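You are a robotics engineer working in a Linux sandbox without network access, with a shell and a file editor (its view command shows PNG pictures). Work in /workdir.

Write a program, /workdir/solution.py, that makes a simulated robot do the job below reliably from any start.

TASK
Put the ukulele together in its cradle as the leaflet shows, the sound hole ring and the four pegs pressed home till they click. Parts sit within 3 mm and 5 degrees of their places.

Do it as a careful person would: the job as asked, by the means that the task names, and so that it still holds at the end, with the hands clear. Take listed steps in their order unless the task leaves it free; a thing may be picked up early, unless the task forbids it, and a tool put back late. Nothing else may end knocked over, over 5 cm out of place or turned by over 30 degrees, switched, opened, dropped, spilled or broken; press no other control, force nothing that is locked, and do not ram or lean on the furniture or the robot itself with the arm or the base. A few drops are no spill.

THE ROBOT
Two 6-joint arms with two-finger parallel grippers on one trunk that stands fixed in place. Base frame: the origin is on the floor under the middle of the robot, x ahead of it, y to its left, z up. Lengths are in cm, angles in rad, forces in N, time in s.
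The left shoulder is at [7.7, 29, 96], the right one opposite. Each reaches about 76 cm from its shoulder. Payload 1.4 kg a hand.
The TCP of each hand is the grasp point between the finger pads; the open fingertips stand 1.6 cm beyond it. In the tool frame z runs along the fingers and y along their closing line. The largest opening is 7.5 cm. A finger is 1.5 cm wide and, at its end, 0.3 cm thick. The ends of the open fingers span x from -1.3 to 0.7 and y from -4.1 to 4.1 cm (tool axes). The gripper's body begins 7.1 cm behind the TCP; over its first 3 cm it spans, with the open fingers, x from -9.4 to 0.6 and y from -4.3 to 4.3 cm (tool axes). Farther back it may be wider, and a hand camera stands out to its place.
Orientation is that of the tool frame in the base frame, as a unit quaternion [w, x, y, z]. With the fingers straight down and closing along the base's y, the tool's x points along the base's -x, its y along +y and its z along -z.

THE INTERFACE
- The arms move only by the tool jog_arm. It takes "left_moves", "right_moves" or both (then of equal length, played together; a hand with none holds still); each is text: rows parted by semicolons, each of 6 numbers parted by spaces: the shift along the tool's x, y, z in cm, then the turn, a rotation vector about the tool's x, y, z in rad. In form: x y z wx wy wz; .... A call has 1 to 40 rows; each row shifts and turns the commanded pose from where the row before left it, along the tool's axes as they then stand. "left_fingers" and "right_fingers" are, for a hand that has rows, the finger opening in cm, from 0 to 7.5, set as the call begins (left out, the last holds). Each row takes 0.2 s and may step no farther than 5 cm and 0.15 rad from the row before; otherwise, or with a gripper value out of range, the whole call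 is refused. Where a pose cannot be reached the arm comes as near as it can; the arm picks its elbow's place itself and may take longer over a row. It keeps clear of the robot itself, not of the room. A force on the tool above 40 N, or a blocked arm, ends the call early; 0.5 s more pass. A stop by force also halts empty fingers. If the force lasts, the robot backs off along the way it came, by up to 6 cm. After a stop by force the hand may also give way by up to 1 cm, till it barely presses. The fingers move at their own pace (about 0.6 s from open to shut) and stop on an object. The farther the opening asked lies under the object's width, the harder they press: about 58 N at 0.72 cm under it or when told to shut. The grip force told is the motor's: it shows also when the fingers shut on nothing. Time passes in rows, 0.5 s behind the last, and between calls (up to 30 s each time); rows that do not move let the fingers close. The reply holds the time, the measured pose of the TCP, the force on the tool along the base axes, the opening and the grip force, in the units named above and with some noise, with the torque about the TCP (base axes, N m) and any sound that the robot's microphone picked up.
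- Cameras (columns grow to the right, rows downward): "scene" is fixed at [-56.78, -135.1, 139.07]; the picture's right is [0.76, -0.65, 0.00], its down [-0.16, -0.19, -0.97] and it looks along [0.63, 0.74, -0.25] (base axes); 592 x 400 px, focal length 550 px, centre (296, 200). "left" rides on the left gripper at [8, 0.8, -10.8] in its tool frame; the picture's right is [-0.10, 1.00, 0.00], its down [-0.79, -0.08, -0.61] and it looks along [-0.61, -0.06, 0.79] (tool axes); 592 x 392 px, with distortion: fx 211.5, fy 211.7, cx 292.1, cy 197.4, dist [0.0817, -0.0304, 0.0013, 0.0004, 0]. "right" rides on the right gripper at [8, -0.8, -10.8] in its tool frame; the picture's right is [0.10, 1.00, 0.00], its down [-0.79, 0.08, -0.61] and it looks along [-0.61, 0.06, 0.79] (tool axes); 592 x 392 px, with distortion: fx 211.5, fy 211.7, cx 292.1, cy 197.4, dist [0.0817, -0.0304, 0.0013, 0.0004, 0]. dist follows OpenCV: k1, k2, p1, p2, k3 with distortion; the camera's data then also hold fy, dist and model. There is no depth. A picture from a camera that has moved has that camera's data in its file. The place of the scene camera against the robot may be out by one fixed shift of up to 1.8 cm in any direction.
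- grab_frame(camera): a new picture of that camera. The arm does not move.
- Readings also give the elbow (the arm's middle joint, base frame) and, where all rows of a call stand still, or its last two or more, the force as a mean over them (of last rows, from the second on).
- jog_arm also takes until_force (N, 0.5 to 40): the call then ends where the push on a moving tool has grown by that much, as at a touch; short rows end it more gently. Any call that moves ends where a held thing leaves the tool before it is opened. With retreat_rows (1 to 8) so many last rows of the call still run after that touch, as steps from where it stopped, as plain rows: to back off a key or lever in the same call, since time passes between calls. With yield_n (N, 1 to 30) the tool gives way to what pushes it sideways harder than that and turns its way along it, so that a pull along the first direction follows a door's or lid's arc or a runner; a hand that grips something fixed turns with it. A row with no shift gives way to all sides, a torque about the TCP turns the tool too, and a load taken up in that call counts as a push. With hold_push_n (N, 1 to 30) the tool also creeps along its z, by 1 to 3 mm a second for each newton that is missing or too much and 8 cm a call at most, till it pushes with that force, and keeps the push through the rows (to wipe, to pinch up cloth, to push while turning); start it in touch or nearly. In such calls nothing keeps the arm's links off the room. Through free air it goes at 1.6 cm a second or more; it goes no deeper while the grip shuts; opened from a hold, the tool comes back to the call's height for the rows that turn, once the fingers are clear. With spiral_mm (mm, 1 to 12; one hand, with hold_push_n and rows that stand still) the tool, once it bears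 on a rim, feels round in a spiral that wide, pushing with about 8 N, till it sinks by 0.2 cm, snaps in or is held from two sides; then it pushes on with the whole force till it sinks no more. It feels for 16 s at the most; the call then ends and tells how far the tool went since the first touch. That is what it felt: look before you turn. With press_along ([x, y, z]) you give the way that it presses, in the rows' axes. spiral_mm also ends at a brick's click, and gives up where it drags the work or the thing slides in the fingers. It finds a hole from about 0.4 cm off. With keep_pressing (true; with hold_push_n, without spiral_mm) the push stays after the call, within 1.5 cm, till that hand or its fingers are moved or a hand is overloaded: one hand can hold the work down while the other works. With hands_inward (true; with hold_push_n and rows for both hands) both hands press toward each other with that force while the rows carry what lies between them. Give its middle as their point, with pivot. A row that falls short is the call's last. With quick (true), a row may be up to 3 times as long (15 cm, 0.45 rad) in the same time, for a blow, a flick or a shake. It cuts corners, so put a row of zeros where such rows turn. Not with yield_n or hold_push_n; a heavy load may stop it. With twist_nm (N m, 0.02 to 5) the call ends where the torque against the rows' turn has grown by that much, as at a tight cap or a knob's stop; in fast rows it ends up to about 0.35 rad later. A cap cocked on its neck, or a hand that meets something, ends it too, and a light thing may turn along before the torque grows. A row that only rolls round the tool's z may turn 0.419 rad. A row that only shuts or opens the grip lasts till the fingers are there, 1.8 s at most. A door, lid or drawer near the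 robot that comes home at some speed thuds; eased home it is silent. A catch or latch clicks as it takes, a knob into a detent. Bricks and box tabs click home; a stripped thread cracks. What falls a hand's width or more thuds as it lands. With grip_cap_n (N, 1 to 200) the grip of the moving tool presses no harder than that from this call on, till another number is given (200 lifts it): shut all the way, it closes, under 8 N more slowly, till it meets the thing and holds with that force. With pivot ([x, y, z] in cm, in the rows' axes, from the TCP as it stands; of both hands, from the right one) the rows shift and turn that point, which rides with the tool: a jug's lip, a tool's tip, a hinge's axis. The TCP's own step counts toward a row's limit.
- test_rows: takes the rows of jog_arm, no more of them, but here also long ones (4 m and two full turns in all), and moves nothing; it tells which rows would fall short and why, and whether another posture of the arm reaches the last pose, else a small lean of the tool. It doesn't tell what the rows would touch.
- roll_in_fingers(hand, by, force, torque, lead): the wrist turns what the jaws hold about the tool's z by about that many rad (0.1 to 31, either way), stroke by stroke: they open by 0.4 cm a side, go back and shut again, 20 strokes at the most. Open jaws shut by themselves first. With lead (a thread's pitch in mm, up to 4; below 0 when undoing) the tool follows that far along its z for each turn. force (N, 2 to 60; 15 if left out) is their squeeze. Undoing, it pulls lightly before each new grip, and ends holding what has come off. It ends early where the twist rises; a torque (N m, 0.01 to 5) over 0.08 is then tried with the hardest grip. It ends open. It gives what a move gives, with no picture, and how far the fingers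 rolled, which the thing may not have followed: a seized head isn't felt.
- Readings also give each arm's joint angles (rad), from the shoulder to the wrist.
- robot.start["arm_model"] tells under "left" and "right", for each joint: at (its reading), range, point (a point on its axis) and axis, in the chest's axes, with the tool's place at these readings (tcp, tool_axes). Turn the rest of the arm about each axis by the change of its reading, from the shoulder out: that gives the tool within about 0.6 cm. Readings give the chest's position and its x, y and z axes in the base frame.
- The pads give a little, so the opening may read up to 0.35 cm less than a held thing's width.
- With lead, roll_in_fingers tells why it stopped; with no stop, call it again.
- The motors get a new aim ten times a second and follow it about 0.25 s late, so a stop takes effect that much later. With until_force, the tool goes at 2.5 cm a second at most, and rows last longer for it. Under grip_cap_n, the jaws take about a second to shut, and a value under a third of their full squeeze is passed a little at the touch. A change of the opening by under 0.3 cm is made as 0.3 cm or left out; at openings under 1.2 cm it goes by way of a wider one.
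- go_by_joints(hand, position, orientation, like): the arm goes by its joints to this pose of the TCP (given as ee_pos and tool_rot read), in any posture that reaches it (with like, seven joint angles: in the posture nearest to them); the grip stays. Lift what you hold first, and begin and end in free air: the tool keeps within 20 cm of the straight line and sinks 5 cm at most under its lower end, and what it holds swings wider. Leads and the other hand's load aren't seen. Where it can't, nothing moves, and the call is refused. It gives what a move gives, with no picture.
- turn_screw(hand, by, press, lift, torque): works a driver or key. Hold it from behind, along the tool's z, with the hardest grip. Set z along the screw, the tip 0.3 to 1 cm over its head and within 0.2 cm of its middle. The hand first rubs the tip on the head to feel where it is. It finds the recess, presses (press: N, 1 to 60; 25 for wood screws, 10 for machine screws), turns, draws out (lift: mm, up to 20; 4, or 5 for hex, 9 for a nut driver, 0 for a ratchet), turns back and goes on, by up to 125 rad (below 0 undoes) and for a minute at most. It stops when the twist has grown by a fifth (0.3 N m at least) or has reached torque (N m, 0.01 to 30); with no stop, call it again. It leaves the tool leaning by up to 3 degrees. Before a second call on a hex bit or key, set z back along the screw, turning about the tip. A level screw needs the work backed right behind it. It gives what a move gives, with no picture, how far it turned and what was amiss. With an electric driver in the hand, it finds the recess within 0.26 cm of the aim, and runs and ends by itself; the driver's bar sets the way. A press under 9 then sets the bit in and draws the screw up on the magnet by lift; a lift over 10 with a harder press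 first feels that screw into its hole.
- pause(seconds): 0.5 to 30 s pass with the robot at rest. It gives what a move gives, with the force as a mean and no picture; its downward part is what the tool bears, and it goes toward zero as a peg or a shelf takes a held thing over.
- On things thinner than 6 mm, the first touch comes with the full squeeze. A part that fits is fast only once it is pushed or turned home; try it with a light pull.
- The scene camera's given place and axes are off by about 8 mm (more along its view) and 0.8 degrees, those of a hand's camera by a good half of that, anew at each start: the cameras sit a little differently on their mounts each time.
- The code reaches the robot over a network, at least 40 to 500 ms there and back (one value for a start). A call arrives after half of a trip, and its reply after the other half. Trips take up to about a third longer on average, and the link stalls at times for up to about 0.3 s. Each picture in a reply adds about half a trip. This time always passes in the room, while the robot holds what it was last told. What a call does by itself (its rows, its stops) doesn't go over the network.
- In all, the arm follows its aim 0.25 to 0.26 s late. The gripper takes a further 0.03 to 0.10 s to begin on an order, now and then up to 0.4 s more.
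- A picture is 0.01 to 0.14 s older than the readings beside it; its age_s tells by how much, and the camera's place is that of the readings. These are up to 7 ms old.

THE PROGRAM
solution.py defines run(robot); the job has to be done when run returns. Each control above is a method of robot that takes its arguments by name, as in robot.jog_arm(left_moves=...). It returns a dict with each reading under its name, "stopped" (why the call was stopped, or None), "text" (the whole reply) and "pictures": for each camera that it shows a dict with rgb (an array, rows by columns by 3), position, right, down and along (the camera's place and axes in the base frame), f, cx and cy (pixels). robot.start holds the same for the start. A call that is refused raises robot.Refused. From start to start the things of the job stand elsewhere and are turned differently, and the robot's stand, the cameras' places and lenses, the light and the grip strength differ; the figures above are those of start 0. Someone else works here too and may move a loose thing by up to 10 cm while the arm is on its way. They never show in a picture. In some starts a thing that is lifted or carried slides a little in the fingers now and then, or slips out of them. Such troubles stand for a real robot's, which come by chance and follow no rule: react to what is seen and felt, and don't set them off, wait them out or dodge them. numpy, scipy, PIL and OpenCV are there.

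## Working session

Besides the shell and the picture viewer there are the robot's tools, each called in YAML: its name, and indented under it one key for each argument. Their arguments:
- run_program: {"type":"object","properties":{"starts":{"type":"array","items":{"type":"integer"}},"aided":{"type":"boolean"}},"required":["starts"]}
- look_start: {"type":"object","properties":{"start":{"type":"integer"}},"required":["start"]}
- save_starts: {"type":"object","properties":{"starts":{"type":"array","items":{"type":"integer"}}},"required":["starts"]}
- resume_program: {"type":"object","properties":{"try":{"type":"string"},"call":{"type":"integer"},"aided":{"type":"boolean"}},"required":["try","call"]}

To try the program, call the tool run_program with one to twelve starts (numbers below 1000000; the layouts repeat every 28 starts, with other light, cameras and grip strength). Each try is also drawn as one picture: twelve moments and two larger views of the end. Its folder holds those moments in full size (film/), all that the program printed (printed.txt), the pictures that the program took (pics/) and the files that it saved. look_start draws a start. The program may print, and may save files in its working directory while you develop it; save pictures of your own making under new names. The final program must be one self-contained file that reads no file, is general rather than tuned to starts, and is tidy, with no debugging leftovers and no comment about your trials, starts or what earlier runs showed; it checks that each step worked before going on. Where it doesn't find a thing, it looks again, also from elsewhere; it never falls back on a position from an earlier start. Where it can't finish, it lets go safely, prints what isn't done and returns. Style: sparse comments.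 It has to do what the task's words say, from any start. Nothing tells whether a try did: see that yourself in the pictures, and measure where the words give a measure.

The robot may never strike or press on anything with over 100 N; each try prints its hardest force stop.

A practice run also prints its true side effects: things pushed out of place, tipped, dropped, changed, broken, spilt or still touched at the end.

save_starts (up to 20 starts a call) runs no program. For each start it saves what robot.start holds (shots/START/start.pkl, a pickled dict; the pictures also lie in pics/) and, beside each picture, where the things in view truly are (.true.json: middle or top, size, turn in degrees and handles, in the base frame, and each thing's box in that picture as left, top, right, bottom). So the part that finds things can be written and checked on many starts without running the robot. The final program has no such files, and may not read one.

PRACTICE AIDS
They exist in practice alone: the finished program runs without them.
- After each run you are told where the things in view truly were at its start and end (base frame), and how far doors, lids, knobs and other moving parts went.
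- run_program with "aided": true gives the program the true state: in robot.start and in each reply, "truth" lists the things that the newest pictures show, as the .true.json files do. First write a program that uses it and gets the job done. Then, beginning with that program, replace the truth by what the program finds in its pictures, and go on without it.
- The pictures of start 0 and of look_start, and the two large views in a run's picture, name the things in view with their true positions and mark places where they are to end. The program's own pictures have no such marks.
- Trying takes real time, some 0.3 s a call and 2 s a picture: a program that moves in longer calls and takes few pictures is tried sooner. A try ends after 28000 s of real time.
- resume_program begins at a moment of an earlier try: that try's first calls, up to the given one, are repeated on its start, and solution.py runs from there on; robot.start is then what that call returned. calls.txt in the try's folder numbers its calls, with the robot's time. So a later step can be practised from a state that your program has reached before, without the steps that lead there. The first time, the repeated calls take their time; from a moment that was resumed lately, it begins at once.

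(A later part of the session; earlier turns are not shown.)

```bash
cd /workdir/dev; cat src/d_arm.py; cat src/f_parts.py
```

```text
# ---------------------------------------------------------------- arms

LINKS, ELBOW_SET, TOOL = np.array([26.39, 25.22, 7.38]), .2407, np.array([4.4, 0, 16.63])
LIMITS = np.array([(-2.583, 1.17), (-1.535, 2.059), (ELBOW_SET, 3.054), (-1.535, 1.535), (.035, 3.106), (-2.059, 2.059)])
STIFFNESS = np.array([8000, 8000, 8000, 1000, 1000, 1000])  # N cm per rad
FRICTION = np.array([5.5, 12, 4.5, 4, 4.5, 5]) / 1000  # rad by which a joint trails its command
PLAY = np.array([1.2, 1.5, 2, 4.5, 4.5, 3]) / 1000
SWIVEL, BACKLASH = np.eye(6)[0], .0027
SIDES = dict(left=1, right=-1)


class Trouble(Exception):
    """A step went wrong; the job looks anew and tries again."""


def shoulder(side):
    return np.array([6, 30 * side, 95.98])


def forward(side, q):
    swivel, pitch = rot(-side * q[0] * Z), np.cumsum(q[1:4]) - (0, ELBOW_SET, 0)
    wrist = shoulder(side) + swivel @ (2 + LINKS @ np.sin(pitch), 0, LINKS @ np.cos(pitch))
    R = swivel @ rot(pitch[2] * Y) @ rot(-side * (q[4] - np.pi / 2) * X) @ rot(-side * q[5] * Z)
    return pose(wrist + R @ TOOL, R)


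def backward(side, T):
    """Joint angles for one or many tool poses; the elbow is straight where a pose is too far."""
    R = T[..., :3, :3]
    x, y, z = np.moveaxis(T[..., :3, 3] - R @ TOOL - shoulder(side), -1, 0)
    swivel = np.arctan2(y, x)
    c, s = np.cos(swivel)[..., None], np.sin(swivel)[..., None]
    out, across = c * R[..., 0, :] + s * R[..., 1, :], c * R[..., 1, :] - s * R[..., 0, :]
    pitch = (np.arctan2(out[..., 2], R[..., 2, 2]) + np.pi / 2) % (2 * np.pi) - np.pi / 2
    r, z = np.hypot(x, y) - 2 - LINKS[2] * np.sin(pitch), z - LINKS[2] * np.cos(pitch)
    a, b = LINKS[:2]
    bend = np.arccos(np.clip((r * r + z * z - a * a - b * b) / (2 * a * b), -1, 1))
    lift = np.arctan2(r, z) - np.arctan2(b * np.sin(bend), a + b * np.cos(bend))
    return np.stack([-side * swivel, lift, bend + ELBOW_SET, pitch - lift - bend - ELBOW_SET,
                     np.pi / 2 + side * np.arcsin(np.clip(across[..., 2], -1, 1)),
                     -side * np.arctan2(across[..., 0], across[..., 1])], -1)


def leeway(q):
    """How far, in rad, the nearest joint is from its limit; the elbow has to stay a little bent."""
    return np.minimum(q - LIMITS[:, 0] - (0, 0, .2, 0, 0, 0), LIMITS[:, 1] - q).min(-1)


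def jacobian(function, x):
    T = function(x)
    return np.array([gap(T, function(x + 1e-5 * e)) for e in np.eye(len(x))]).T / 1e-5


def leaning(heading, lean):
    """The tool's turn with the camera behind the fingers, which lean forward from straight down."""
    return rot(heading * Z) @ rot(-lean * Y) @ np.diag([-1., 1, -1])


def camera_pose(picture):
    axes = Rotation.from_matrix(np.array([picture['right'], picture['down'], picture['along']]).T)
    return pose(picture['position'], axes.as_matrix())


def eased(count):
    return (1 - np.cos(np.arange(1, count + 1) * np.pi / count)) / 2


class Arm:
    """One arm. Its true pose is the read one plus errors that are learnt from every picture:
    the base's place, joint offsets, the tool's seat, the swivel's backlash and the joints' momentary play.

    `aim` holds the joint angles that the present command would give in free air;
    `exit`, while the hand is at work, the shift that takes it clear.
    """

    def __init__(self, robot, name):
        self.robot, self.name, self.side = robot, name, SIDES[name]
        self.errors = np.r_[-59, -13, -74.9, np.zeros(19)]
        self.cov = np.diag(np.r_[10, 10, .6, .02, .02, .02, .07, .05, .05, [.1] * 3, [.008] * 3, .001, PLAY] ** 2)
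        self.swivel = self.slack = 0
        self.read(robot.start)
        self.aim, self.lead, self.held, self.heard = self.q, np.zeros(6), None, ''
        self.exit, self.mismatches, self.partner = None, 0, None
        self.mount = inv(forward(self.side, self.q - BACKLASH * self.slack * SWIVEL)) @ camera_pose(robot.start['pictures'][name])

    def read(self, reply):
        self.opening = reply[self.name + '_opening']
        q = np.delete(reply[self.name + '_joint angles'], 2)
        J = jacobian(lambda q: pose(forward(self.side, q)[:3, 3]), q)[:3]
        q += J.T @ np.linalg.solve(J @ J.T + 200 * np.eye(3), reply[self.name + '_ee_pos'] - forward(self.side, q)[:3, 3])
        self.slack = np.clip(self.slack - (q[0] - self.swivel) / max(BACKLASH + self.errors[15], .0005), -1, 1)
        self.swivel, self.q = q[0], q + BACKLASH * self.slack * SWIVEL

    def offsets(self, errors):
        return errors[3:9] + errors[15] * self.slack * SWIVEL + errors[16:]

    def pose_at(self, q, errors=None):
        e = self.errors if errors is None else errors
        return moved(forward(self.side, q + self.offsets(e)) @ step(e[9:15]), e[:3])

    @property
    def T(self):
        return self.pose_at(self.q)

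    def joints(self, T):
        T = T @ inv(step(self.errors[9:15]))
        T[..., :3, 3] -= self.errors[:3]
        q = backward(self.side, T)
        return np.where(q[..., 2:3] > ELBOW_SET, q - self.offsets(self.errors), q)

    def doubt(self):
        H = jacobian(lambda e: self.pose_at(self.q, e), self.errors)
        return H, H @ self.cov @ H.T

    def learn(self, T, cov):
        self.errors[16:] = 0
        H, before = self.doubt()
        before = before + spread(.003, .01)
        for _ in range(4):
            self.errors = self.errors + self.cov @ H.T @ np.linalg.solve(before, gap(self.T, T))
        after = self.cov - self.cov @ H.T @ np.linalg.solve(before + cov + spread(.05, .1), H @ self.cov)
        self.cov[:16, :16] = after[:16, :16]

    def rebased(self, M):
        """The errors for a world frame whose points are M times the present ones."""
        errors, place = self.errors.copy(), shoulder(self.side) + self.errors[:3]
        errors[:3] += apply(M, place) - place
        errors[3] -= self.side * rotvec(M[:3, :3])[2]
        return errors

    def unlearn(self):
        self.cov[:4, :4] += np.diag([1.2, 1.2, .1, .025]) ** 2

    def steps(self, a, b):
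        """Tool poses from joint angles a to b, each within one row of the last."""
        d = gap(forward(self.side, a), forward(self.side, b))
        if norm(d[:3]) < 4.5 and norm(d[3:]) < .14:
            return [forward(self.side, b)]
        return self.steps(a, (a + b) / 2) + self.steps((a + b) / 2, b)

    def send(self, commands, opening, rest):
        commands = np.clip(commands, LIMITS[:, 0] + .005, LIMITS[:, 1] - .005)
        poses = [forward(self.side, commands[0])] + [T for a, b in zip(commands, commands[1:]) for T in self.steps(a, b)]
        rows = [gap(A, B) for A, B in zip(poses, poses[1:])] + [np.zeros(6)] * rest
        fingers = {} if opening is None else {self.name + '_fingers': float(np.clip(opening, 0, 7.5))}
        for k in range(0, len(rows), 40):
            text = ';'.join(' '.join('%.5f' % n for n in row) for row in rows[k:k + 40])
            reply = self.robot.jog_arm(**{self.name + '_moves': text}, **fingers)
            self.read(reply)
            self.heard += reply['text'].lower()
            [log('    !', l) for l in reply['text'].split('\n') if not l.strip().startswith(('left_', 'right_', 'time_s', 'chest', 'left joints allow', 'right joints allow', 'stops so far', 'head pan', 'truth'))] #DEV
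            if reply['stopped'] or 'as far as the arm can' in reply['text']:
                for arm in (self, self.partner) if reply['stopped'] else (self,):
                    arm.read(reply)
                    arm.aim, arm.lead = arm.q, np.zeros(6)
                if "robot's body" in reply['text']:
                    self.exit = np.array([4, 2 * self.side, 1.])
                raise Trouble('the %s arm was stopped: %s' % (self.name, reply['stopped'] or 'out of reach'))

    def drive(self, path, opening=None, rest=1, loaded=False):
        """Follows joint angles, leading each joint by its friction."""
        start, commands = self.q, [self.aim + self.lead]
        for q in path:
            self.lead = np.clip(self.lead + 3 * (q - self.aim), -FRICTION, FRICTION)
            self.aim = q
            commands.append(q + self.lead)
        self.send(commands, opening, rest)
        if not loaded:
            moved = ((self.q - start) * np.sign(self.lead) > .002) & (abs(self.lead) > .9 * FRICTION)
            self.lead = np.where(moved, self.lead, np.clip(self.lead + self.aim - self.q, -FRICTION, FRICTION))
            self.aim = self.q

    def swing(self, q, opening=None):
        d = gap(self.T, self.pose_at(q))
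        count = 2 + int(max(norm(d[:3]) / 2.5, norm(d[3:]) / .085, abs(q - self.q).max() / .085))
        self.drive(self.aim + eased(count)[:, None] * (q - self.aim), opening, rest=2)

    def line(self, T, pace=1., opening=None, loaded=False):
        start = self.pose_at(self.aim)
        d = gap(start, T)
        count = 1 + int(max(norm(d[:3]) / pace, norm(d[3:]) / (.05 * pace)))
        path = self.joints(np.array([start @ step(share * d) for share in eased(count)]))
        if leeway(path[-1]) < -.15:
            raise Trouble('a pose is out of reach of the %s arm' % self.name)
        self.drive(path, opening, loaded=loaded)

    def retreat(self, T, pace=1., opening=None):
        """Goes to a pose, or as much nearer to the shoulder as the reach demands."""
        inward = unit((shoulder(self.side) + self.errors[:3] - T[:3, 3]) * (1, 1, 0))
        options = np.array([moved(T, d * inward) for d in (0, .5, 1, 1.5, 2, 3, 4)])
        self.line(options[np.minimum(leeway(self.joints(options)), -.1).argmax()], pace, opening)

    def follow(self, poses, opening=None, rest=1):
        """Moves as from the first pose through the others, and keeps whatever load the tool bears."""
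        q = self.joints(np.array(poses))
        self.drive(self.aim + q[1:] - q[0], opening, rest, loaded=True)

    def miss(self, T, points, way):
        """How far points of the tool are from where pose T wants them; less counts along the way."""
        off = apply(self.T, points) - apply(T, points)
        return max(norm(off - .7 * np.outer(off @ way, way)).max(), 4 * norm(gap(T, self.T)[3:]))

    def settle(self, T, points, way, tolerance, tries=8):
        for k in range(tries):
            if self.miss(T, points, way) < tolerance * (1 + k / tries):
                return
            self.line(T)

    def grip(self, opening):
        self.drive([], opening, rest=2, loaded=True)

    def short_of(self, T, points, way):
        return np.mean((apply(T, points) - apply(self.T, points)) @ way)

    def advance(self, T, points, way, beyond=0., stride=.25, steer_till=-9., patience=.9, most=9., bearing=0 * Z, until=lambda: False):
        """Goes along the way to pose T in small steps, steering sideways until it is `steer_till` short.

        Ends `beyond` past T, or where the tool has stood still while its command went on by `patience`, or trails
        it by `most`. A push along `bearing` is left as it is. Returns whether the tool was held back.
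        """
        mark = commanded = self.short_of(T, points, way)
        stalled = 0
        while True:
            T = moved(T, -self.short_of(T, points, bearing) * bearing)
            left = self.short_of(T, points, way)
            log('  adv', left, stalled, left - commanded, (apply(self.T, points) - apply(moved(T, -left * way), points)).mean(0), apply(self.T, points).mean(0), gap(T, self.T)[3:] / DEG, truth(self.held)) #DEV
            if left < mark - .12:
                mark, stalled = left, 0
            held_back = stalled > patience or left - commanded > most
            if left < .04 - beyond or held_back or until():
                return held_back
            onward = min(stride, max(left + beyond, .15))
            stalled, commanded = stalled + onward, commanded - onward
            here, ahead = self.joints(np.array([moved(T, -d * way) for d in (left, left - onward)]))
            self.drive([self.aim + ahead - here + .8 * (here - self.q) * (left > steer_till)], loaded=True)

    def pushes(self, T, point, way, stride, sway=0., rise=0.):
        """Pushes a point of the tool along the way toward pose T; yields after each step the force and the distance left.

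        What the tool falls short of each step turns into force. The soft joints are commanded ahead by what
        that force bends them, so the push stays straight. `sway` rocks the tool about the point when it sticks,
        and `rise` is the share of the force that is added upward.
        """
        line = lambda left, tilt=0 * Z: moved(T, -left * way) @ turned_about(point, rot(T[:3, :3].T @ tilt))
        left, force = self.short_of(T, point[None], way), 0
        offset, side = self.q - self.joints(line(left)), unit(np.cross(way, (1, 1, 0)))
        while True:
            J = jacobian(lambda q: pose(apply(self.pose_at(q), point)), self.q)[:3]
            bend = J.T @ (way + rise * Z) / STIFFNESS
            tilts = [sway * rot(a * way) @ side for a in np.arange(9) * np.pi / 4 if sway and force > 1] + [0 * Z]
            self.drive(self.joints(np.array([line(left - stride, tilt) for tilt in tilts])) + offset + force * bend, loaded=True)
            before, left = left, self.short_of(T, point[None], way)
            force = max(force + (stride - before + left) / (way @ J @ (J.T @ way / STIFFNESS)), 0)
            log('  press', self.name[0], force, left, apply(self.T, point) - apply(line(left), point), T[:3, :3] @ gap(T, self.T)[3:] / DEG, truth(self.held)) #DEV
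            yield force, left

    def press(self, T, point, way, limit, beyond=.3, stride=.4, sway=0.):
        """Pushes till the point is `beyond` pose T, meets `limit` N or clicks."""
        self.heard = ''
        for force, left in self.pushes(T, point, way, stride, sway):
            if force > limit or left < -beyond or self.clicked():
                return

    def clicked(self):
        return 'snap' in self.heard or 'click' in self.heard

    def relax(self):
        while abs(self.aim - self.q).max() > .04:
            self.drive(np.linspace(self.aim, self.q, 4)[1:], loaded=True)
        self.drive([self.q])
TRUTH = {} #DEV
def truth(part): #DEV
    t = sorted([t for t in TRUTH.get('now', []) if part and t['name'].endswith(part.name)], key=lambda t: -t['centre'][2])[:1] + [t for t in TRUTH.get('now', []) if t['name'].endswith(TRUTH.get('also', ('?',)))] #DEV
    return ' '.join('T%s y%s t%s' % (t['centre'], t['yaw'], t['tilt']) for t in t) #DEV
# ---------------------------------------------------------------- the kit

PADS = np.array([0, 0, 1.2])
HALF_TURNS = [pose(turn=rot(np.pi * axis)) for axis in (0 * Z, Z, X, Y)]
RESTING = {kind: [rot(angle * DEG * X) for angle in dict(neck=[5], nut=[0, 90], saddle=[0, 90]).get(kind, [0])] for kind in SHAPES}
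HOLDERS = dict(neck=[pose((-16.5, -17.95, NECK_DEPTH))], fretboard=[pose((-18, 19.41, .8))], nut=[pose((-3.5, 20.5, .75))],
               saddle=[pose((4, 20.5, .75))], peg=[pose((x, -44.4, 1.6), rot(np.pi / 2 * Z)) for x in PEG_RESTS])
FIRM = dict(peg=(.04, .35), nut=(.08, 2.5))  # how little these slide in the fingers from picture to picture
SYMMETRIES = dict(ring=[pose(turn=rot(a * DEG * Z)) for a in range(0, 360, 15)], peg=HALF_TURNS[::2], nut=HALF_TURNS[:2], saddle=HALF_TURNS[:2])


class Part(Thing):
    def __init__(self, kind):
        super().__init__(kind, SHAPES[kind])
        self.found, self.flat, self.handled, self.seat = False, False, False, None
        self.last_seen, self.not_at, self.tried = None, [], []
        self.middle = (self.shape.low + self.shape.high) / 2

    def doubt(self, shift, turn, upright=True):
        """Covariance of the pose from deviations about the part's middle, in the axes it is given in or its own."""
        R = self.T[:3, :3].T if upright else np.eye(3)
        A = np.block([[R, np.cross(np.eye(3), self.middle) @ R], [np.zeros((3, 3)), R]])
        return A @ spread(shift, turn) @ A.T

    def loosen(self, shift, turn):
        """Allows for a move; a part that lies flat can only slide."""
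        freedom = .08 if self.flat else 1
        self.cov = self.cov + self.doubt((shift, shift, shift * freedom), (turn * freedom, turn * freedom, turn))

    def slide(self, shift, turn):
        """Covariance of the pose of a part that may have slid between the pads."""
        R = self.T[:3, :3].T
        A = np.block([[R, R @ np.cross(np.eye(3), PADS - self.T[:3, 3])], [np.zeros((3, 3)), R]])
        return A @ spread((shift, .03, shift), (.6, turn, .6)) @ A.T

    def expect(self, watched):
        """Allows for what the part may have done since the last picture."""
        if self.riding:
            self.cov = self.slide(*FIRM[self.name]) if self.name in FIRM else self.cov + self.slide(.1, 4)
        elif self.name == 'body':
            self.move_to(step(.7 * gap(np.eye(4), self.T) * (1, 1, 0, 0, 0, 1)))
            self.cov = spread((.1, .1, .01), (.03, .1, 1)) if watched else spread((.05, .05, .01), (.03, .05, .2))
        elif self.seat:
            yaw = np.clip(gap(self.seat.T, self.T)[5], -3 * DEG, 3 * DEG)
            self.move_to(self.seat.T @ pose(turn=rot(yaw * Z)))
            self.cov = spread((.04, .08, .03), (.2, .6, 2) if watched else (.15, .5, .3))
        else:
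            self.loosen(*((.1, 1.) if watched else (.02, .2)))

    @property
    def points(self):
        return apply(self.T, self.shape.points)

    @property
    def place(self):
        return apply(self.T, self.middle)

    def floor(self):
        """The height of the board or the table, if all of the part is over one of them."""
        over = (abs(self.points[:, :2] - (-6.5, -14)) < (16, 40)).all(1)
        return 0 if over.all() else None if over.any() else TABLE_Z


# How far a part may seem off its place, along the seat's axes and in degrees: to be home, and to be on its way there.
HOME = dict(fretboard=(.4, .45, .22, 3), nut=(.16, .3, .2, 10), bridge=(.35, .35, .22, 4), saddle=(.35, .3, .2, 8))
STARTED = dict(neck=(.6, .6, .7, 5), fretboard=(.25, .3, .42, 3), nut=(.7, .25, .4, 12), ring=(.3, .3, .75, 7),
               bridge=(.25, .25, .42, 5), saddle=(.25, .2, .4, 8), peg=(4.5, .8, .8, 20))


class Seat:
    """Where a part belongs on its carrier. It goes in along `way` and engages `entry` cm before it is home.
    `probes` are the points of the part that have to meet."""

    def __init__(self, kind, carrier, T, entry, probes, way=-Z):
        self.kind, self.carrier, self.local, self.entry = kind, carrier, T, entry
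        self.probes, self.local_way = np.array(probes, float), way
        self.part, self.clicked, self.presses = None, False, 0

    @property
    def T(self):
        return self.carrier.T @ self.local

    @property
    def way(self):
        return self.T[:3, :3] @ self.local_way

    def turn_of(self, T):
        """Of the ways round that the part may sit, the nearest to a pose."""
        return min(SYMMETRIES.get(self.kind, [np.eye(4)]), key=lambda turn: norm(gap(self.T @ turn, T)[3:]))

    def misfit(self, part):
        """How far a part's middle is off its place along the seat's axes, and by how many degrees it is turned."""
        angles = gap(self.T @ self.turn_of(part.T), part.T)[3:] * (1, 1, self.kind != 'ring')
        return np.r_[apply(inv(self.T), part.place) - part.middle, norm(angles) / DEG]

    def holds(self, part, limits=STARTED):
        return (abs(self.misfit(part)) < limits[self.kind]).all()

    def hanging(self, peg):
        """The pose of a peg that sits in this hole as deep as it seems to, drooping a little."""
        left = -self.misfit(peg)[0]
        return self.T @ turned_about(-3.8 * X, rot(-2 * DEG * Y)) @ pose(-left * X) @ self.turn_of(peg.T)


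def seats_of(body, neck, bridge):
    """In the leaflet's order."""
    seats = [Seat('neck', body, pose((0, -12, TOP)), NECK_DEPTH, [(0, 0, -NECK_DEPTH), (0, 1.5, -NECK_DEPTH)]),
             Seat('fretboard', neck, pose(), .52, [(0, y, 0) for y in NECK_PINS]),
             Seat('nut', neck, pose((0, np.mean(GROOVE), -.32)), .84, [(-1.8, 0, 0), (1.8, 0, 0)]),
             Seat('ring', body, pose((0, SOUND_HOLE_Y, TOP)), .78, [(0, 0, -.78)]),
             Seat('bridge', body, pose((0, BRIDGE_PIN[1], TOP)), .52, [(-BRIDGE_PIN[0], 0, 0), (BRIDGE_PIN[0], 0, 0)]),
             Seat('saddle', bridge, pose((0, -.51, .3)), .5, [(-2.2, 0, 0), (2.2, 0, 0)])]
    for k in (0, 2, 1, 3):
        T = pose((0, PEG_HOLES[k], PEG_HOLE_Z)) @ HALF_TURNS[k % 2] @ pose((4.38 - HEAD_HALF) * X)
        seats.append(Seat('peg', neck, T, 4.38, [(0, 0, 0)], X))
    return seats


class Grasps:
    """Poses of the tool in a part's axes, with the part's width between the pads, a cost, the part's axis that
    points up, and whether the grasp serves to fit the part. The hand may approach askew, with a wider span:
    the closing fingers then turn a light part in line."""

    def __init__(self, kind):
        self.rows = []
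        getattr(self, kind)()
        self.T, self.approach, self.width, self.span, self.cost, self.up, self.final = map(np.array, zip(*self.rows))

    def add(self, centre, closing, width, height, bite, cost=0., tilts=(0,), tilt_cost=0., up=Z, final=True, watch=None,
            skew=np.eye(4), spare=0.):
        """Grasps across a section of the part; the fingers end `bite` below its top, lean about
        their closing line and may be tilted about the part's length. The camera should stand toward `watch`."""
        pad = np.array([(x, 0, z) for z in np.linspace(-1, 1.5, 26) for x in np.linspace(-.6 - .86 * (1.5 - z), .6, 15)])
        for y, tilt, lean in itertools.product((closing, -closing), sorted({s * t for t in tilts for s in (-1, 1)}), np.arange(-60, 61, 7.5)):
            B = np.array([np.cross(up, y), y, -up]).T @ rot(tilt * DEG * X)
            c, s, turned = np.cos(tilt * DEG), abs(np.sin(tilt * DEG)), pad @ rot(lean * DEG * Y).T
            depth = turned[:, 2] - turned[:, 2].max() + bite
            shift = (-turned[(depth > 0) & (depth < height), 0].mean(), 0, (width * s - height * c) / 2 + bite - turned[:, 2].max())
            T = pose(centre + B @ shift, B @ rot(lean * DEG * Y))
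            unseen = 0 if watch is None else max(9 - (apply(T, (8, 0, -10.8)) - centre) @ watch, 0)
            across, total = width * c + height * s, cost + tilt_cost * abs(tilt) + (lean / 55) ** 2 + .2 * unseen
            self.rows.append((T, skew @ T, across, across + spare, total, up, final))

    def neck(self):
        for y in (-2, -3, -4.5, -6, -9, -12):
            self.add((0, y, -.35), X, 4.4 + .044 * y, .7, 1.2, .25 * abs(y + 2), (0, 7), .12, watch=Y)

    def fretboard(self):
        for y in (-2.5, -5, -7.5, -10, -12.5):
            self.add((0, y, .26), X, 4.38 + .046 * y, .52, .38, .1 * abs(y + 7.5), (0, 7), .08)

    def strip(self, length, thickness, bite):
        middle = itertools.product([0], (0, 15, -15, 30, -30), (0, 12, -12, 24, -24, 36, -36))
        ends = itertools.product((length / 3, -length / 3), (0, 15, -15), (24, -24, 36, -36))
        for x, yaw, tilt in (*middle, *ends):
            self.add((x, 0, .55), Y, thickness, 1.1, bite, .08 * abs(yaw) + .06 * abs(tilt), final=not x,
                     skew=turned_about((x, 0, .75), rot(yaw * DEG * Z) @ rot(tilt * DEG * X)), spare=.025 * abs(yaw) + .006 * abs(tilt))
        self.add((0, 0, .55), X, length, 1.1, .6, 1.)
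        for up, flip in itertools.product((Y, -Y), (0, np.pi)):
            for yaw in (0, 8, -8):
                self.add((0, 0, .92), X, length, thickness, thickness - .02, 1. + .15 * abs(yaw), up=up, final=False,
                         skew=turned_about(.55 * Z, rot((flip + yaw * DEG) * Y)), spare=.02 * abs(yaw))
        for up, yaw in itertools.product((Y, -Y), (0, 15, -15, 30, -30)):
            self.add((0, 0, .55), Z, 1.1, thickness, thickness - .02, 1. + .08 * abs(yaw), up=up, final=False,
                     skew=turned_about(.55 * Z, rot(yaw * DEG * Y)), spare=.025 * abs(yaw))

    def nut(self):
        self.strip(3.6, .51, .27)

    def saddle(self):
        self.strip(4.4, .3, .42)

    def ring(self):
        for a in range(0, 180, 15):
            self.add((0, 0, .16), rot(a * DEG * Z)[0], 5.6, .32, .6)

    def bridge(self):
        self.add((0, 0, .4), Y, 2.18, .8, .62)
        self.add((0, 0, .4), X, 6.8, .8, .62, 2.)
        for x in (-1.6, 1.6):
            self.add((x, 0, .4), Y, 2.18, .8, .62, .6)

    def peg(self):
        self.add((-6.3, 0, 0), Y, 1.9, .64, .62)
        self.add((-3.1, 0, 0), Y, .65, .65, .62, 3., (0, 12, 24, 36), .02, final=False)


GRASPS = {kind: Grasps(kind) for kind in SHAPES if kind != 'body'}
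```

```bash
cd /workdir/dev; cat s.sh; ./s.sh '040_start0' '' 220 | awk '/ROUTE nut/{f=1} f' | head -170
```

```text
#!/bin/bash
# s.sh run-glob [pattern] : short summary
for d in /workdir/runs/$1; do echo == $d; cat $d/printed.txt | tail -3; sed 's/  */ /g; s/\[ /[/g; s/, /,/g' $d/log.txt | grep "${2:-^TROUBLE\|^ROUTE\|^RELEASED\|^PRESSED\|^PEG\|^ASKEW\|^HAULED\|^INSPECT\|^ !}" | cut -c1-${3:-170}; done
ROUTE nut 1.75 left lean/tilt [-52.50 0.00] [-0.76 0.00 2.22] [-3.53 20.51 1.30] True
RELEASED nut False T[48.1,-18.5,81.0] y-97.0 t23 T[48.5,-14.7,78.7] y-97.0 t0
ROUTE nut 1.32 right lean/tilt [-22.50 0.00] [0.00 -0.41 2.12] [-0.20 -30.09 6.12] True
TROUBLE fill the nut does not go in
ROUTE nut 0.30 right lean/tilt [0.00 0.00] [0.04 0.00 2.33] [-10.23 -31.14 0.52] True
 ! stopped in row 5 (right hand): the held thing left the tool; the commanded pose is now the measured one
TROUBLE fill the right arm was stopped: stopped in row 5 (right hand): the held thing left the tool; the commanded pose is now the measured one
ROUTE nut 0.76 right lean/tilt [-37.50 0.00] [0.50 0.00 2.39] [-9.74 -31.22 0.52] True
TROUBLE fill the nut was missed
TROUBLE fill the nut was not found
TROUBLE fill the fretboard was not found
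TROUBLE fill the fretboard was not found
TROUBLE fill the fretboard was not found
TROUBLE fill the fretboard was not found
```

```bash
cd /workdir/runs/040_start0; sed 's/  */ /g; s/\[ /[/g; s/, /,/g' log.txt | awk '/ROUTE nut/{f=1} f' | cut -c1-230 | head -150
```

```text
ROUTE nut 1.75 left lean/tilt [-52.50 0.00] [-0.76 0.00 2.22] [-3.53 20.51 1.30] True
travel right (np.int64(4),0,0) [-23.79 -55.22 23.90]
travel left (np.int64(4),0,0) [-8.65 20.54 6.33]
look left 0.88 [-0.37 -0.22 0.01 0.40 -0.73 -0.33] body 0.96 105 ring 0.90 262 nut 0.90 12 saddle 0.79 19
 snap 32
look left 0.84 [-0.01 -0.01 0.01 -0.02 -0.02 0.04] body 0.97 48 ring 0.86 328 nut 0.83 16 saddle 0.77 19
 snap 33
 adv 1.52 0 0.00 [0.03 0.02 0.04] [-4.52 20.54 3.20] [-0.05 -0.18 0.22] T[48.5,-14.7,78.7] y-97.0 t0
 adv 1.16 0.45 0.09 [-0.19 0.02 -0.24] [-4.45 20.53 2.70] [-0.31 0.56 -0.20] T[48.5,-14.7,78.7] y-97.0 t0
 adv 0.66 0.45 0.04 [0.07 -0.09 0.09] [-3.80 20.43 2.73] [0.21 -0.02 -0.02] T[48.5,-14.7,78.7] y-97.0 t0
 adv 0.23 0.45 0.06 [0.04 0.01 0.06] [-3.48 20.53 2.44] [0.00 -0.31 0.07] T[48.5,-14.7,78.7] y-97.0 t0
 adv 0.04 0.23 0.10 [-0.11 0.00 -0.15] [-3.49 20.51 2.12] [0.10 0.27 -0.04] T[48.5,-14.7,78.7] y-97.0 t0
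 adv -0.12 0.15 0.09 [0.11 0.03 0.14] [-3.14 20.54 2.31] [-0.12 -0.12 0.04] T[48.5,-14.7,78.7] y-97.0 t0
gripped nut 0.51 0.37 [0.13 -0.09 -0.06 0.03 -0.07 0.02]
look left 0.86 [0.03 0.02 0.07 0.07 0.06 -0.01] body 0.97 43 ring 0.87 435 nut 0.86 15 saddle 0.87 20
 held [0.01 0.01 0.08 0.02 0.44 -0.21] [-3.73 20.37 4.04] [-1.01 -0.36] T[50.0,32.2,79.0] y-97.0 t0 T[48.5,-14.7,78.7] y-97.0 t0
 snap 34
travel left (np.int64(4),3,3) [-1.17 -30.19 9.70]
look left 0.78 [0.25 0.37 0.09 -0.27 -0.44 1.30] body 0.32 53 neck 0.81 466 peg 0.96 68 peg 1.00 19 peg 0.89 18 nut 0.79 9
 held [0.01 0.00 0.00 0.01 -0.07 -0.04] [-0.23 -29.80 7.90] [1.20 0.97] T[48.0,-18.1,82.8] y-97.0 t2 T[48.5,-14.7,78.7] y-97.0 t0
 snap 35
look left 0.77 [-0.03 0.01 -0.01 0.14 0.11 -0.01] body 0.58 38 neck 0.79 469 peg 0.87 77 peg 0.90 24 peg 0.96 24 nut 0.87 12
 held [0.01 -0.00 0.01 -0.04 -0.15 -0.10] [-0.28 -30.12 7.27] [0.50 0.05] T[47.8,-18.5,82.2] y-97.0 t1 T[48.5,-14.7,78.7] y-97.0 t0
 snap 36
 adv 0.52 0 0.00 [0.03 0.05 0.00] [-0.25 -30.52 6.46] [0.10 0.06 -0.08] T[47.8,-18.8,81.9] y-97.0 t1 T[48.5,-14.7,78.7] y-97.0 t0
 adv 0.51 0.15 0.14 [-0.03 -0.11 -0.00] [-0.31 -30.68 6.44] [0.22 0.06 -0.15] T[47.8,-19.0,81.8] y-97.0 t1 T[48.5,-14.7,78.7] y-97.0 t0
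 adv -0.07 0.30 -0.29 [-0.13 -0.03 -0.00] [-0.41 -30.61 5.87] [0.04 0.15 0.07] T[47.7,-18.9,81.3] y-97.0 t1 T[48.5,-14.7,78.7] y-97.0 t0
 adv 1.18 0 0.00 [-0.12 0.00 0.00] [-0.41 -30.61 5.87] [0.04 0.15 0.07] T[47.7,-18.9,81.3] y-97.0 t1 T[48.5,-14.7,78.7] y-97.0 t0
 adv 1.15 0.15 0.12 [-0.05 0.00 0.03] [-0.33 -30.58 5.90] [0.11 -0.16 0.48] T[47.7,-18.9,81.2] y-97.0 t1 T[48.5,-14.7,78.7] y-97.0 t0
 adv 1.02 0.30 0.13 [-0.11 0.00 -0.08] [-0.38 -30.44 5.79] [0.05 0.01 -0.12] T[47.7,-18.8,81.1] y-97.0 t1 T[48.5,-14.7,78.6] y-97.0 t0
 adv 0.72 0.15 -0.02 [-0.06 0.00 -0.10] [-0.34 -30.14 5.77] [-0.24 0.19 0.25] T[47.7,-18.5,81.1] y-97.0 t1 T[48.5,-14.7,78.7] y-97.0 t0
 adv 0.69 0.15 0.11 [0.06 -0.00 0.10] [-0.22 -30.11 5.97] [-0.05 0.17 -0.04] T[47.9,-18.5,81.2] y-97.0 t1 T[48.5,-14.7,78.7] y-97.0 t0
 adv 0.68 0.30 0.24 [0.04 -0.00 0.19] [-0.23 -30.10 6.06] [0.32 -0.23 -0.24] T[47.8,-18.5,81.3] y-97.0 t1 T[48.5,-14.7,78.7] y-97.0 t0
 adv 0.58 0.45 0.29 [-0.03 0.00 -0.13] [-0.30 -30.00 5.74] [0.33 -0.23 -0.07] T[47.8,-18.4,81.1] y-97.0 t1 T[48.5,-14.6,78.7] y-97.0 t0
 adv 0.58 0.15 0.44 [-0.04 0.00 0.29] [-0.32 -30.00 6.15] [0.23 0.06 -0.29] T[47.8,-18.4,81.5] y-97.0 t1 T[48.5,-14.6,78.7] y-97.0 t0
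 adv 0.55 0.30 0.57 [0.10 -0.00 0.26] [-0.17 -29.97 6.12] [0.27 -0.34 -0.08] T[47.9,-18.4,81.5] y-97.0 t1 T[48.5,-14.6,78.7] y-97.0 t0
 adv 0.54 0.45 0.70 [0.03 -0.00 0.15] [-0.25 -29.96 6.02] [0.16 -0.09 -0.39] T[47.8,-18.4,81.4] y-97.0 t1 T[48.5,-14.6,78.7] y-97.0 t0
 adv 0.54 0.60 0.86 [0.06 -0.00 0.11] [-0.21 -29.97 5.97] [0.29 -0.25 -0.15] T[47.9,-18.4,81.3] y-97.0 t1 T[48.5,-14.6,78.7] y-97.0 t0
 adv 0.52 0.75 0.99 [0.04 -0.00 0.05] [-0.23 -29.95 5.92] [0.28 -0.27 -0.32] T[47.9,-18.4,81.3] y-97.0 t1 T[48.5,-14.6,78.7] y-97.0 t0
against True 0.60 [0.04 0.18 0.00] T[47.9,-18.4,81.3] y-97.0 t1 T[48.5,-14.6,78.7] y-97.0 t0
 adv 0.70 0 0.00 [0.04 -0.00 0.00] [-0.23 -29.95 5.92] [0.28 -0.27 -0.32] T[47.9,-18.4,81.3] y-97.0 t1 T[48.5,-14.6,78.7] y-97.0 t0
 adv 0.66 0.15 0.11 [-0.03 0.00 -0.00] [-0.31 -29.95 5.88] [0.21 0.20 -0.26] T[47.8,-18.3,81.3] y-97.0 t1 T[48.5,-14.6,78.7] y-97.0 t0
 adv 0.59 0.30 0.19 [0.03 -0.00 0.00] [-0.25 -29.93 5.81] [0.07 0.20 0.15] T[47.8,-18.3,81.2] y-97.0 t1 T[48.5,-14.6,78.7] y-97.0 t0
 adv 0.49 0.45 0.24 [0.06 -0.00 0.00] [-0.21 -29.92 5.71] [0.02 0.08 0.10] T[47.9,-18.3,81.1] y-97.0 t1 T[48.5,-14.6,78.7] y-97.0 t0
 adv 0.44 0.15 0.34 [0.23 -0.00 0.00] [-0.04 -29.88 5.66] [-0.19 -0.63 -0.36] T[48.0,-18.4,81.1] y-96.0 t2 T[48.5,-14.6,78.7] y-97.0 t1
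 adv 0.39 0.30 0.44 [0.13 -0.00 0.00] [-0.14 -29.91 5.61] [-0.14 -0.45 -0.32] T[47.9,-18.4,81.0] y-96.0 t1 T[48.5,-14.6,78.6] y-97.0 t0
 adv 0.35 0.45 0.55 [0.12 -0.00 0.00] [-0.15 -29.88 5.57] [-0.15 -0.42 -0.07] T[47.9,-18.3,81.0] y-97.0 t1 T[48.5,-14.6,78.6] y-96.0 t0
 adv 0.29 0.15 0.64 [0.11 -0.00 0.00] [-0.16 -29.89 5.50] [-0.05 -0.48 -0.16] T[47.9,-18.4,81.0] y-97.0 t2 T[48.6,-14.6,78.6] y-96.0 t0
 adv 0.31 0.30 0.80 [0.11 -0.00 0.00] [-0.17 -29.87 5.52] [-0.08 -0.45 -0.12] T[47.9,-18.3,81.0] y-97.0 t1 T[48.6,-14.6,78.6] y-96.0 t1
 twist 0.00 0.25 [-0.04 0.22 -0.00] T[47.8,-18.4,81.1] y-96.0 t1 T[48.6,-14.6,78.7] y-96.0 t1
 twist 1.50 0.30 [-0.07 0.21 -0.00] T[47.7,-18.3,81.0] y-97.0 t1 T[48.6,-14.6,78.6] y-97.0 t0
 twist 0.00 0.34 [-0.10 0.13 -0.00] T[47.7,-18.3,81.1] y-98.0 t1 T[48.6,-14.6,78.7] y-97.0 t0
 twist -1.50 0.26 [-0.12 0.22 -0.00] T[47.7,-18.3,81.1] y-97.0 t0 T[48.6,-14.6,78.7] y-97.0 t0
insert nut 0 True 0.26 [-0.12 0.22 -0.00] T[47.7,-18.3,81.1] y-97.0 t0 T[48.6,-14.6,78.7] y-97.0 t0
travel left (np.int64(4),0,0) [-32.77 26.85 23.89]
travel right (np.int64(4),0,0) [-0.30 -29.90 9.77]
look right 0.74 [0.05 -0.12 -0.00 0.28 0.18 0.27] body 0.56 9 neck 0.80 238
 snap 37
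 adv 1.74 0 0.00 [-0.02 0.05 0.00] [-0.11 -29.85 7.30] [0.13 -0.04 -0.23] T[48.6,-14.6,78.7] y-97.0 t0
 adv 1.18 0.45 -0.11 [-0.15 -0.02 0.00] [-0.25 -29.92 6.74] [-0.15 0.10 -0.12] T[48.6,-14.6,78.7] y-97.0 t0
 adv 0.92 0.45 0.08 [0.14 0.14 -0.00] [0.04 -29.77 6.47] [0.36 -0.35 -0.07] T[48.6,-14.6,78.7] y-97.0 t0
 adv 0.46 0.45 0.07 [0.00 0.01 -0.00] [-0.10 -29.89 6.02] [-0.07 -0.05 0.16] T[48.6,-14.6,78.7] y-97.0 t0
 adv -0.03 0.45 0.03 [0.04 -0.07 -0.00] [-0.07 -29.97 5.53] [-0.07 0.25 0.15] T[48.6,-14.6,78.7] y-97.0 t0
gripped nut 3.60 3.55 [-0.02 0.07 -0.03 0.12 -0.19 0.23]
RELEASED nut False T[48.1,-18.5,81.0] y-97.0 t23 T[48.5,-14.7,78.7] y-97.0 t0
travel right (np.int64(4),0,0) [-1.07 -29.68 16.75]
look right 0.79 [-0.07 0.10 -0.14 -0.01 0.18 0.07] neck 0.71 329 peg 0.98 77
 snap 38
CONFIRM nut 0.82 54 1.03 0.93 [0.50 0.20 -0.84] 22.08 [0.12 0.06 -0.00 14.11] [-14.07 1.04 -0.10] T[48.1,-18.5,81.0] y-97.0 t23 T[48.5,-14.7,78.7] y-97.0 t0
 snap 39
CONFIRM lean 0.36
travel right (np.int64(4),0,0) [1.10 -28.91 10.58]
look right 0.73 [0.07 0.01 -0.17 0.15 0.12 -0.24] body 0.84 156 neck 0.68 389 peg 0.00 0
 snap 40
CONFIRM nut 0.43 31 0.98 0.80 [0.82 0.24 -0.52] 13.77 [0.24 0.07 -0.19 13.50] [-13.28 2.06 -1.34] T[48.1,-18.5,81.0] y-97.0 t23 T[48.5,-14.7,78.7] y-97.0 t0
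 snap 41
CONFIRM lean 0.52
travel right (np.int64(4),0,0) [-3.38 -30.88 12.93]
look right 0.82 [-0.21 -0.16 0.04 0.02 -0.04 0.22] neck 0.74 354 peg 0.98 104 peg 0.99 26 peg 1.00 83
 snap 42
CONFIRM nut 0.95 50 1.07 0.94 [0.52 0.28 -0.81] 20.57 [0.07 0.05 0.09 12.81] [-12.67 1.89 0.34] T[48.1,-18.5,81.0] y-97.0 t23 T[48.5,-14.7,78.7] y-97.0 t0
 snap 43
CONFIRM lean 0.18
travel right (np.int64(4),0,0) [1.61 -28.90 10.46]
look right 0.74 [0.13 0.06 0.03 -0.07 -0.01 -0.05] body 0.90 147 neck 0.65 467 peg 0.98 44
 snap 44
CONFIRM nut 0.86 42 0.95 0.99 [0.71 0.17 -0.68] 14.14 [0.05 0.02 0.18 12.51] [-12.50 0.48 -0.30] T[48.1,-18.5,81.0] y-97.0 t23 T[48.5,-14.7,78.7] y-97.0 t0
 snap 45
CONFIRM lean 0.68
ROUTE nut 1.32 right lean/tilt [-22.50 0.00] [0.00 -0.41 2.12] [-0.20 -30.09 6.12] True
travel right (np.int64(4),0,0) [-0.12 -29.79 13.22]
look right 0.86 [0.07 -0.05 0.07 0.28 -0.34 0.03] neck 1.00 164 nut 0.96 23
 snap 46
look right 0.83 [-0.02 -0.01 0.00 -0.07 -0.00 -0.06] body 0.33 9 neck 0.98 182 nut 0.96 25
 snap 47
 adv 1.69 0 0.00 [-0.08 -0.05 0.00] [-0.32 -29.93 7.94] [-0.02 0.13 -0.06] T[48.5,-14.7,78.7] y-97.0 t0
 adv 1.52 0.45 0.28 [0.28 0.14 -0.00] [0.04 -29.74 7.77] [0.81 -0.32 0.02] T[48.5,-14.7,78.7] y-97.0 t0
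 adv 0.95 0.45 0.17 [0.07 0.12 -0.00] [-0.17 -29.77 7.20] [0.00 -0.16 -0.05] T[48.5,-14.7,78.7] y-97.0 t0
 adv 0.53 0.45 0.19 [-0.17 -0.05 0.00] [-0.41 -29.95 6.78] [-0.31 0.02 0.01] T[48.5,-14.7,78.7] y-97.0 t0
 adv -0.01 0.45 0.10 [-0.09 -0.09 0.00] [-0.32 -29.99 6.24] [-0.29 0.29 0.00] T[48.5,-14.7,78.7] y-97.0 t0
gripped nut 3.60 3.51 [0.01 -0.06 -0.06 -0.23 0.26 0.01]
look right 0.72 [-0.06 0.10 0.09 -0.03 0.13 -0.13] body 0.20 5 neck 0.79 228 nut 0.57 37
 held [-0.01 0.04 0.03 0.50 0.12 -0.07] [-0.44 -30.15 8.39] [-0.61 -23.31] T[47.9,-18.6,83.5] y-97.0 t22 T[48.5,-14.7,78.7] y-97.0 t0
 snap 48
travel right (np.int64(4),0,0) [-0.22 -30.65 9.75]
look right 0.82 [0.03 -0.02 -0.05 -0.29 0.54 0.02] neck 0.97 182 nut 0.90 44
 held [-0.00 0.05 -0.05 3.53 0.11 -0.09] [-0.14 -30.19 8.26] [-0.58 2.92] T[48.1,-18.8,83.4] y-97.0 t1 T[48.5,-14.7,78.7] y-97.0 t0
 snap 49
look right 0.77 [0.02 -0.01 -0.12 0.03 -0.97 -0.29] neck 0.82 234 nut 0.92 27
 held [-0.01 -0.00 -0.02 1.11 0.14 -0.09] [-0.32 -30.31 7.05] [-0.36 1.94] T[47.9,-18.9,82.1] y-97.0 t3 T[48.5,-14.7,78.7] y-97.0 t0
 snap 50
 adv 0.47 0 0.00 [0.02 0.00 -0.00] [-0.21 -30.59 6.33] [-0.00 -0.08 0.00] T[48.1,-19.2,82.0] y-97.0 t4 T[48.5,-14.7,78.7] y-97.0 t0
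 adv 0.16 0.15 -0.16 [-0.02 0.01 0.00] [-0.25 -30.58 6.02] [-0.09 -0.06 -0.00] T[48.0,-19.1,81.7] y-97.0 t4 T[48.5,-14.7,78.7] y-97.0 t0
 adv 0.14 0.15 -0.03 [-0.03 0.01 0.00] [-0.25 -30.58 5.99] [-0.11 -0.06 -0.00] T[48.0,-19.1,81.7] y-97.0 t4 T[48.5,-14.7,78.7] y-97.0 t0
 adv 0.01 0.30 -0.01 [0.02 0.04 -0.00] [-0.22 -30.55 5.87] [-0.06 0.05 -0.03] T[48.1,-19.1,81.5] y-97.0 t4 T[48.5,-14.7,78.7] y-97.0 t0
 adv 1.11 0 0.00 [0.02 -0.00 0.08] [-0.22 -30.55 5.87] [-0.06 0.05 -0.03] T[48.1,-19.1,81.5] y-97.0 t4 T[48.5,-14.7,78.7] y-97.0 t0
 adv 1.06 0.15 0.10 [0.04 -0.00 0.04] [-0.19 -30.50 5.83] [0.03 0.00 0.02] T[48.1,-19.1,81.5] y-97.0 t4 T[48.5,-14.7,78.7] y-97.0 t0
 adv 0.89 0.30 0.08 [0.02 -0.00 -0.03] [-0.21 -30.33 5.75] [0.03 -0.04 -0.09] T[48.1,-18.9,81.4] y-97.0 t4 T[48.5,-14.7,78.7] y-97.0 t0
 adv 0.74 0.15 0.08 [-0.06 0.00 -0.03] [-0.28 -30.18 5.76] [-0.05 -0.03 -0.12] T[48.0,-18.7,81.4] y-97.0 t4 T[48.5,-14.7,78.7] y-97.0 t0
 adv 0.62 0.15 0.11 [-0.09 0.00 -0.05] [-0.31 -30.06 5.74] [-0.07 -0.03 -0.17] T[48.0,-18.6,81.4] y-97.0 t4 T[48.5,-14.7,78.7] y-97.0 t0
 adv 0.50 0.30 0.14 [0.06 -0.00 0.04] [-0.17 -29.94 5.83] [0.11 -0.10 0.21] T[48.2,-18.5,81.5] y-97.0 t4 T[48.5,-14.7,78.7] y-97.0 t0
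 adv 0.28 0.15 0.07 [0.03 -0.00 0.00] [-0.19 -29.72 5.79] [-0.11 0.21 0.21] T[48.2,-18.3,81.4] y-97.0 t5 T[48.5,-14.7,78.7] y-97.0 t0
 adv 0.02 0.15 -0.04 [0.18 -0.00 0.02] [-0.04 -29.46 5.81] [0.30 -0.01 0.06] T[48.3,-18.1,81.4] y-97.0 t4 T[48.5,-14.7,78.7] y-97.0 t0
against False 0.58 [0.19 0.68 -0.00] T[48.3,-18.1,81.4] y-97.0 t4 T[48.5,-14.7,78.7] y-97.0 t0
insert nut 0 False 0.58 [0.19 0.68 -0.00] T[48.3,-18.1,81.4] y-97.0 t4 T[48.5,-14.7,78.7] y-97.0 t0
look right 0.80 [-0.00 -0.03 0.05 0.04 0.49 0.20] neck 0.85 214 nut 0.92 28
 held [-0.01 0.01 -0.01 0.97 0.13 -0.08] [-0.22 -30.16 7.01] [-0.62 0.45] T[48.0,-18.7,82.1] y-97.0 t4 T[48.5,-14.7,78.7] y-97.0 t0
 snap 51
 adv 0.48 0 0.00 [-0.04 -0.04 0.00] [-0.26 -30.66 6.36] [-0.12 0.14 -0.08] T[47.9,-19.2,82.0] y-97.0 t5 T[48.5,-14.7,78.7] y-97.0 t0
 adv 0.25 0.15 -0.07 [-0.15 -0.06 0.00] [-0.38 -30.68 6.13] [-0.22 -0.33 0.10] T[47.8,-19.2,81.8] y-97.0 t5 T[48.5,-14.7,78.7] y-97.0 t0
 adv 0.23 0.15 0.05 [0.07 -0.15 -0.00] [-0.15 -30.77 6.11] [0.34 -0.02 0.15] T[48.0,-19.3,81.8] y-97.0 t5 T[48.5,-14.7,78.7] y-97.0 t0
 adv 0.04 0.30 0.01 [-0.02 -0.01 0.00] [-0.24 -30.62 5.92] [-0.10 0.01 0.10] T[48.0,-19.2,81.6] y-97.0 t5 T[48.5,-14.7,78.7] y-97.0 t0
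 adv 1.16 0 0.00 [-0.02 0.00 0.11] [-0.24 -30.62 5.92] [-0.10 0.01 0.10] T[48.0,-19.2,81.6] y-97.0 t5 T[48.5,-14.7,78.7] y-97.0 t0
 adv 1.07 0.15 0.07 [-0.04 0.00 0.02] [-0.26 -30.54 5.83] [-0.21 0.04 0.01] T[48.0,-19.1,81.5] y-97.0 t5 T[48.5,-14.7,78.7] y-97.0 t0
 adv 0.77 0.30 -0.08 [0.24 -0.00 0.03] [0.02 -30.25 5.84] [0.57 0.01 -0.21] T[48.3,-18.8,81.6] y-97.0 t5 T[48.5,-14.7,78.7] y-97.0 t0
 adv 0.69 0.15 -0.01 [-0.18 0.00 -0.03] [-0.40 -30.16 5.78] [-0.28 0.20 0.04] T[47.9,-18.7,81.5] y-97.0 t5 T[48.5,-14.7,78.7] y-97.0 t0
 adv 0.52 0.30 -0.04 [-0.01 0.00 -0.06] [-0.23 -29.99 5.75] [-0.23 -0.01 -0.05] T[48.1,-18.6,81.5] y-97.0 t5 T[48.5,-14.7,78.7] y-97.0 t0
 adv 0.42 0.15 0.02 [-0.03 0.00 -0.03] [-0.25 -29.89 5.78] [-0.22 -0.03 -0.06] T[48.1,-18.4,81.5] y-97.0 t5 T[48.5,-14.7,78.7] y-97.0 t0
 adv 0.26 0.30 0.00 [-0.00 0.00 0.02] [-0.22 -29.73 5.83] [0.10 0.21 0.23] T[48.1,-18.3,81.5] y-97.0 t5 T[48.5,-14.7,78.7] y-97.0 t0
 adv 0.05 0.15 -0.06 [0.05 -0.00 -0.00] [-0.17 -29.52 5.81] [0.08 -0.06 -0.05] T[48.2,-18.1,81.5] y-97.0 t5 T[48.5,-14.7,78.7] y-97.0 t0
 adv -0.02 0.15 0.02 [-0.08 0.00 0.01] [-0.29 -29.44 5.82] [-0.13 -0.02 0.12] T[48.1,-18.0,81.5] y-97.0 t5 T[48.5,-14.7,78.7] y-97.0 t0
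against False 0.56 [-0.07 0.72 0.00] T[48.1,-18.0,81.5] y-97.0 t5 T[48.5,-14.7,78.7] y-97.0 t0
insert nut 1 False 0.56 [-0.07 0.72 0.00] T[48.1,-18.0,81.5] y-97.0 t5 T[48.5,-14.7,78.7] y-97.0 t0
look right 0.78 [-0.03 -0.00 0.03 -0.03 0.15 0.04] neck 0.89 206 nut 0.64 45
 held [0.00 0.04 0.01 1.87 -0.01 0.03] [-0.14 -30.11 7.15] [-0.29 1.91] T[48.1,-18.7,82.3] y-97.0 t5 T[48.5,-14.7,78.7] y-97.0 t0
 snap 52
 adv 0.53 0 0.00 [-0.06 -0.02 0.00] [-0.27 -30.65 6.41] [-0.09 0.13 -0.05] T[47.9,-19.2,82.1] y-97.0 t7 T[48.5,-14.7,78.7] y-97.0 t0
 adv 0.45 0.15 0.07 [0.05 0.07 -0.00] [-0.17 -30.56 6.33] [0.17 -0.11 -0.08] T[48.0,-19.1,82.0] y-97.0 t6 T[48.5,-14.7,78.7] y-97.0 t0
 adv 0.28 0.30 0.04 [0.10 0.09 -0.00] [-0.12 -30.54 6.15] [0.37 -0.20 -0.19] T[48.1,-19.1,81.9] y-97.0 t6 T[48.5,-14.7,78.7] y-97.0 t0
 adv 0.15 0.15 0.07 [-0.16 -0.01 0.00] [-0.38 -30.64 6.03] [-0.24 0.06 0.14] T[47.9,-19.2,81.8] y-97.0 t6 T[48.5,-14.7,78.7] y-97.0 t0
```

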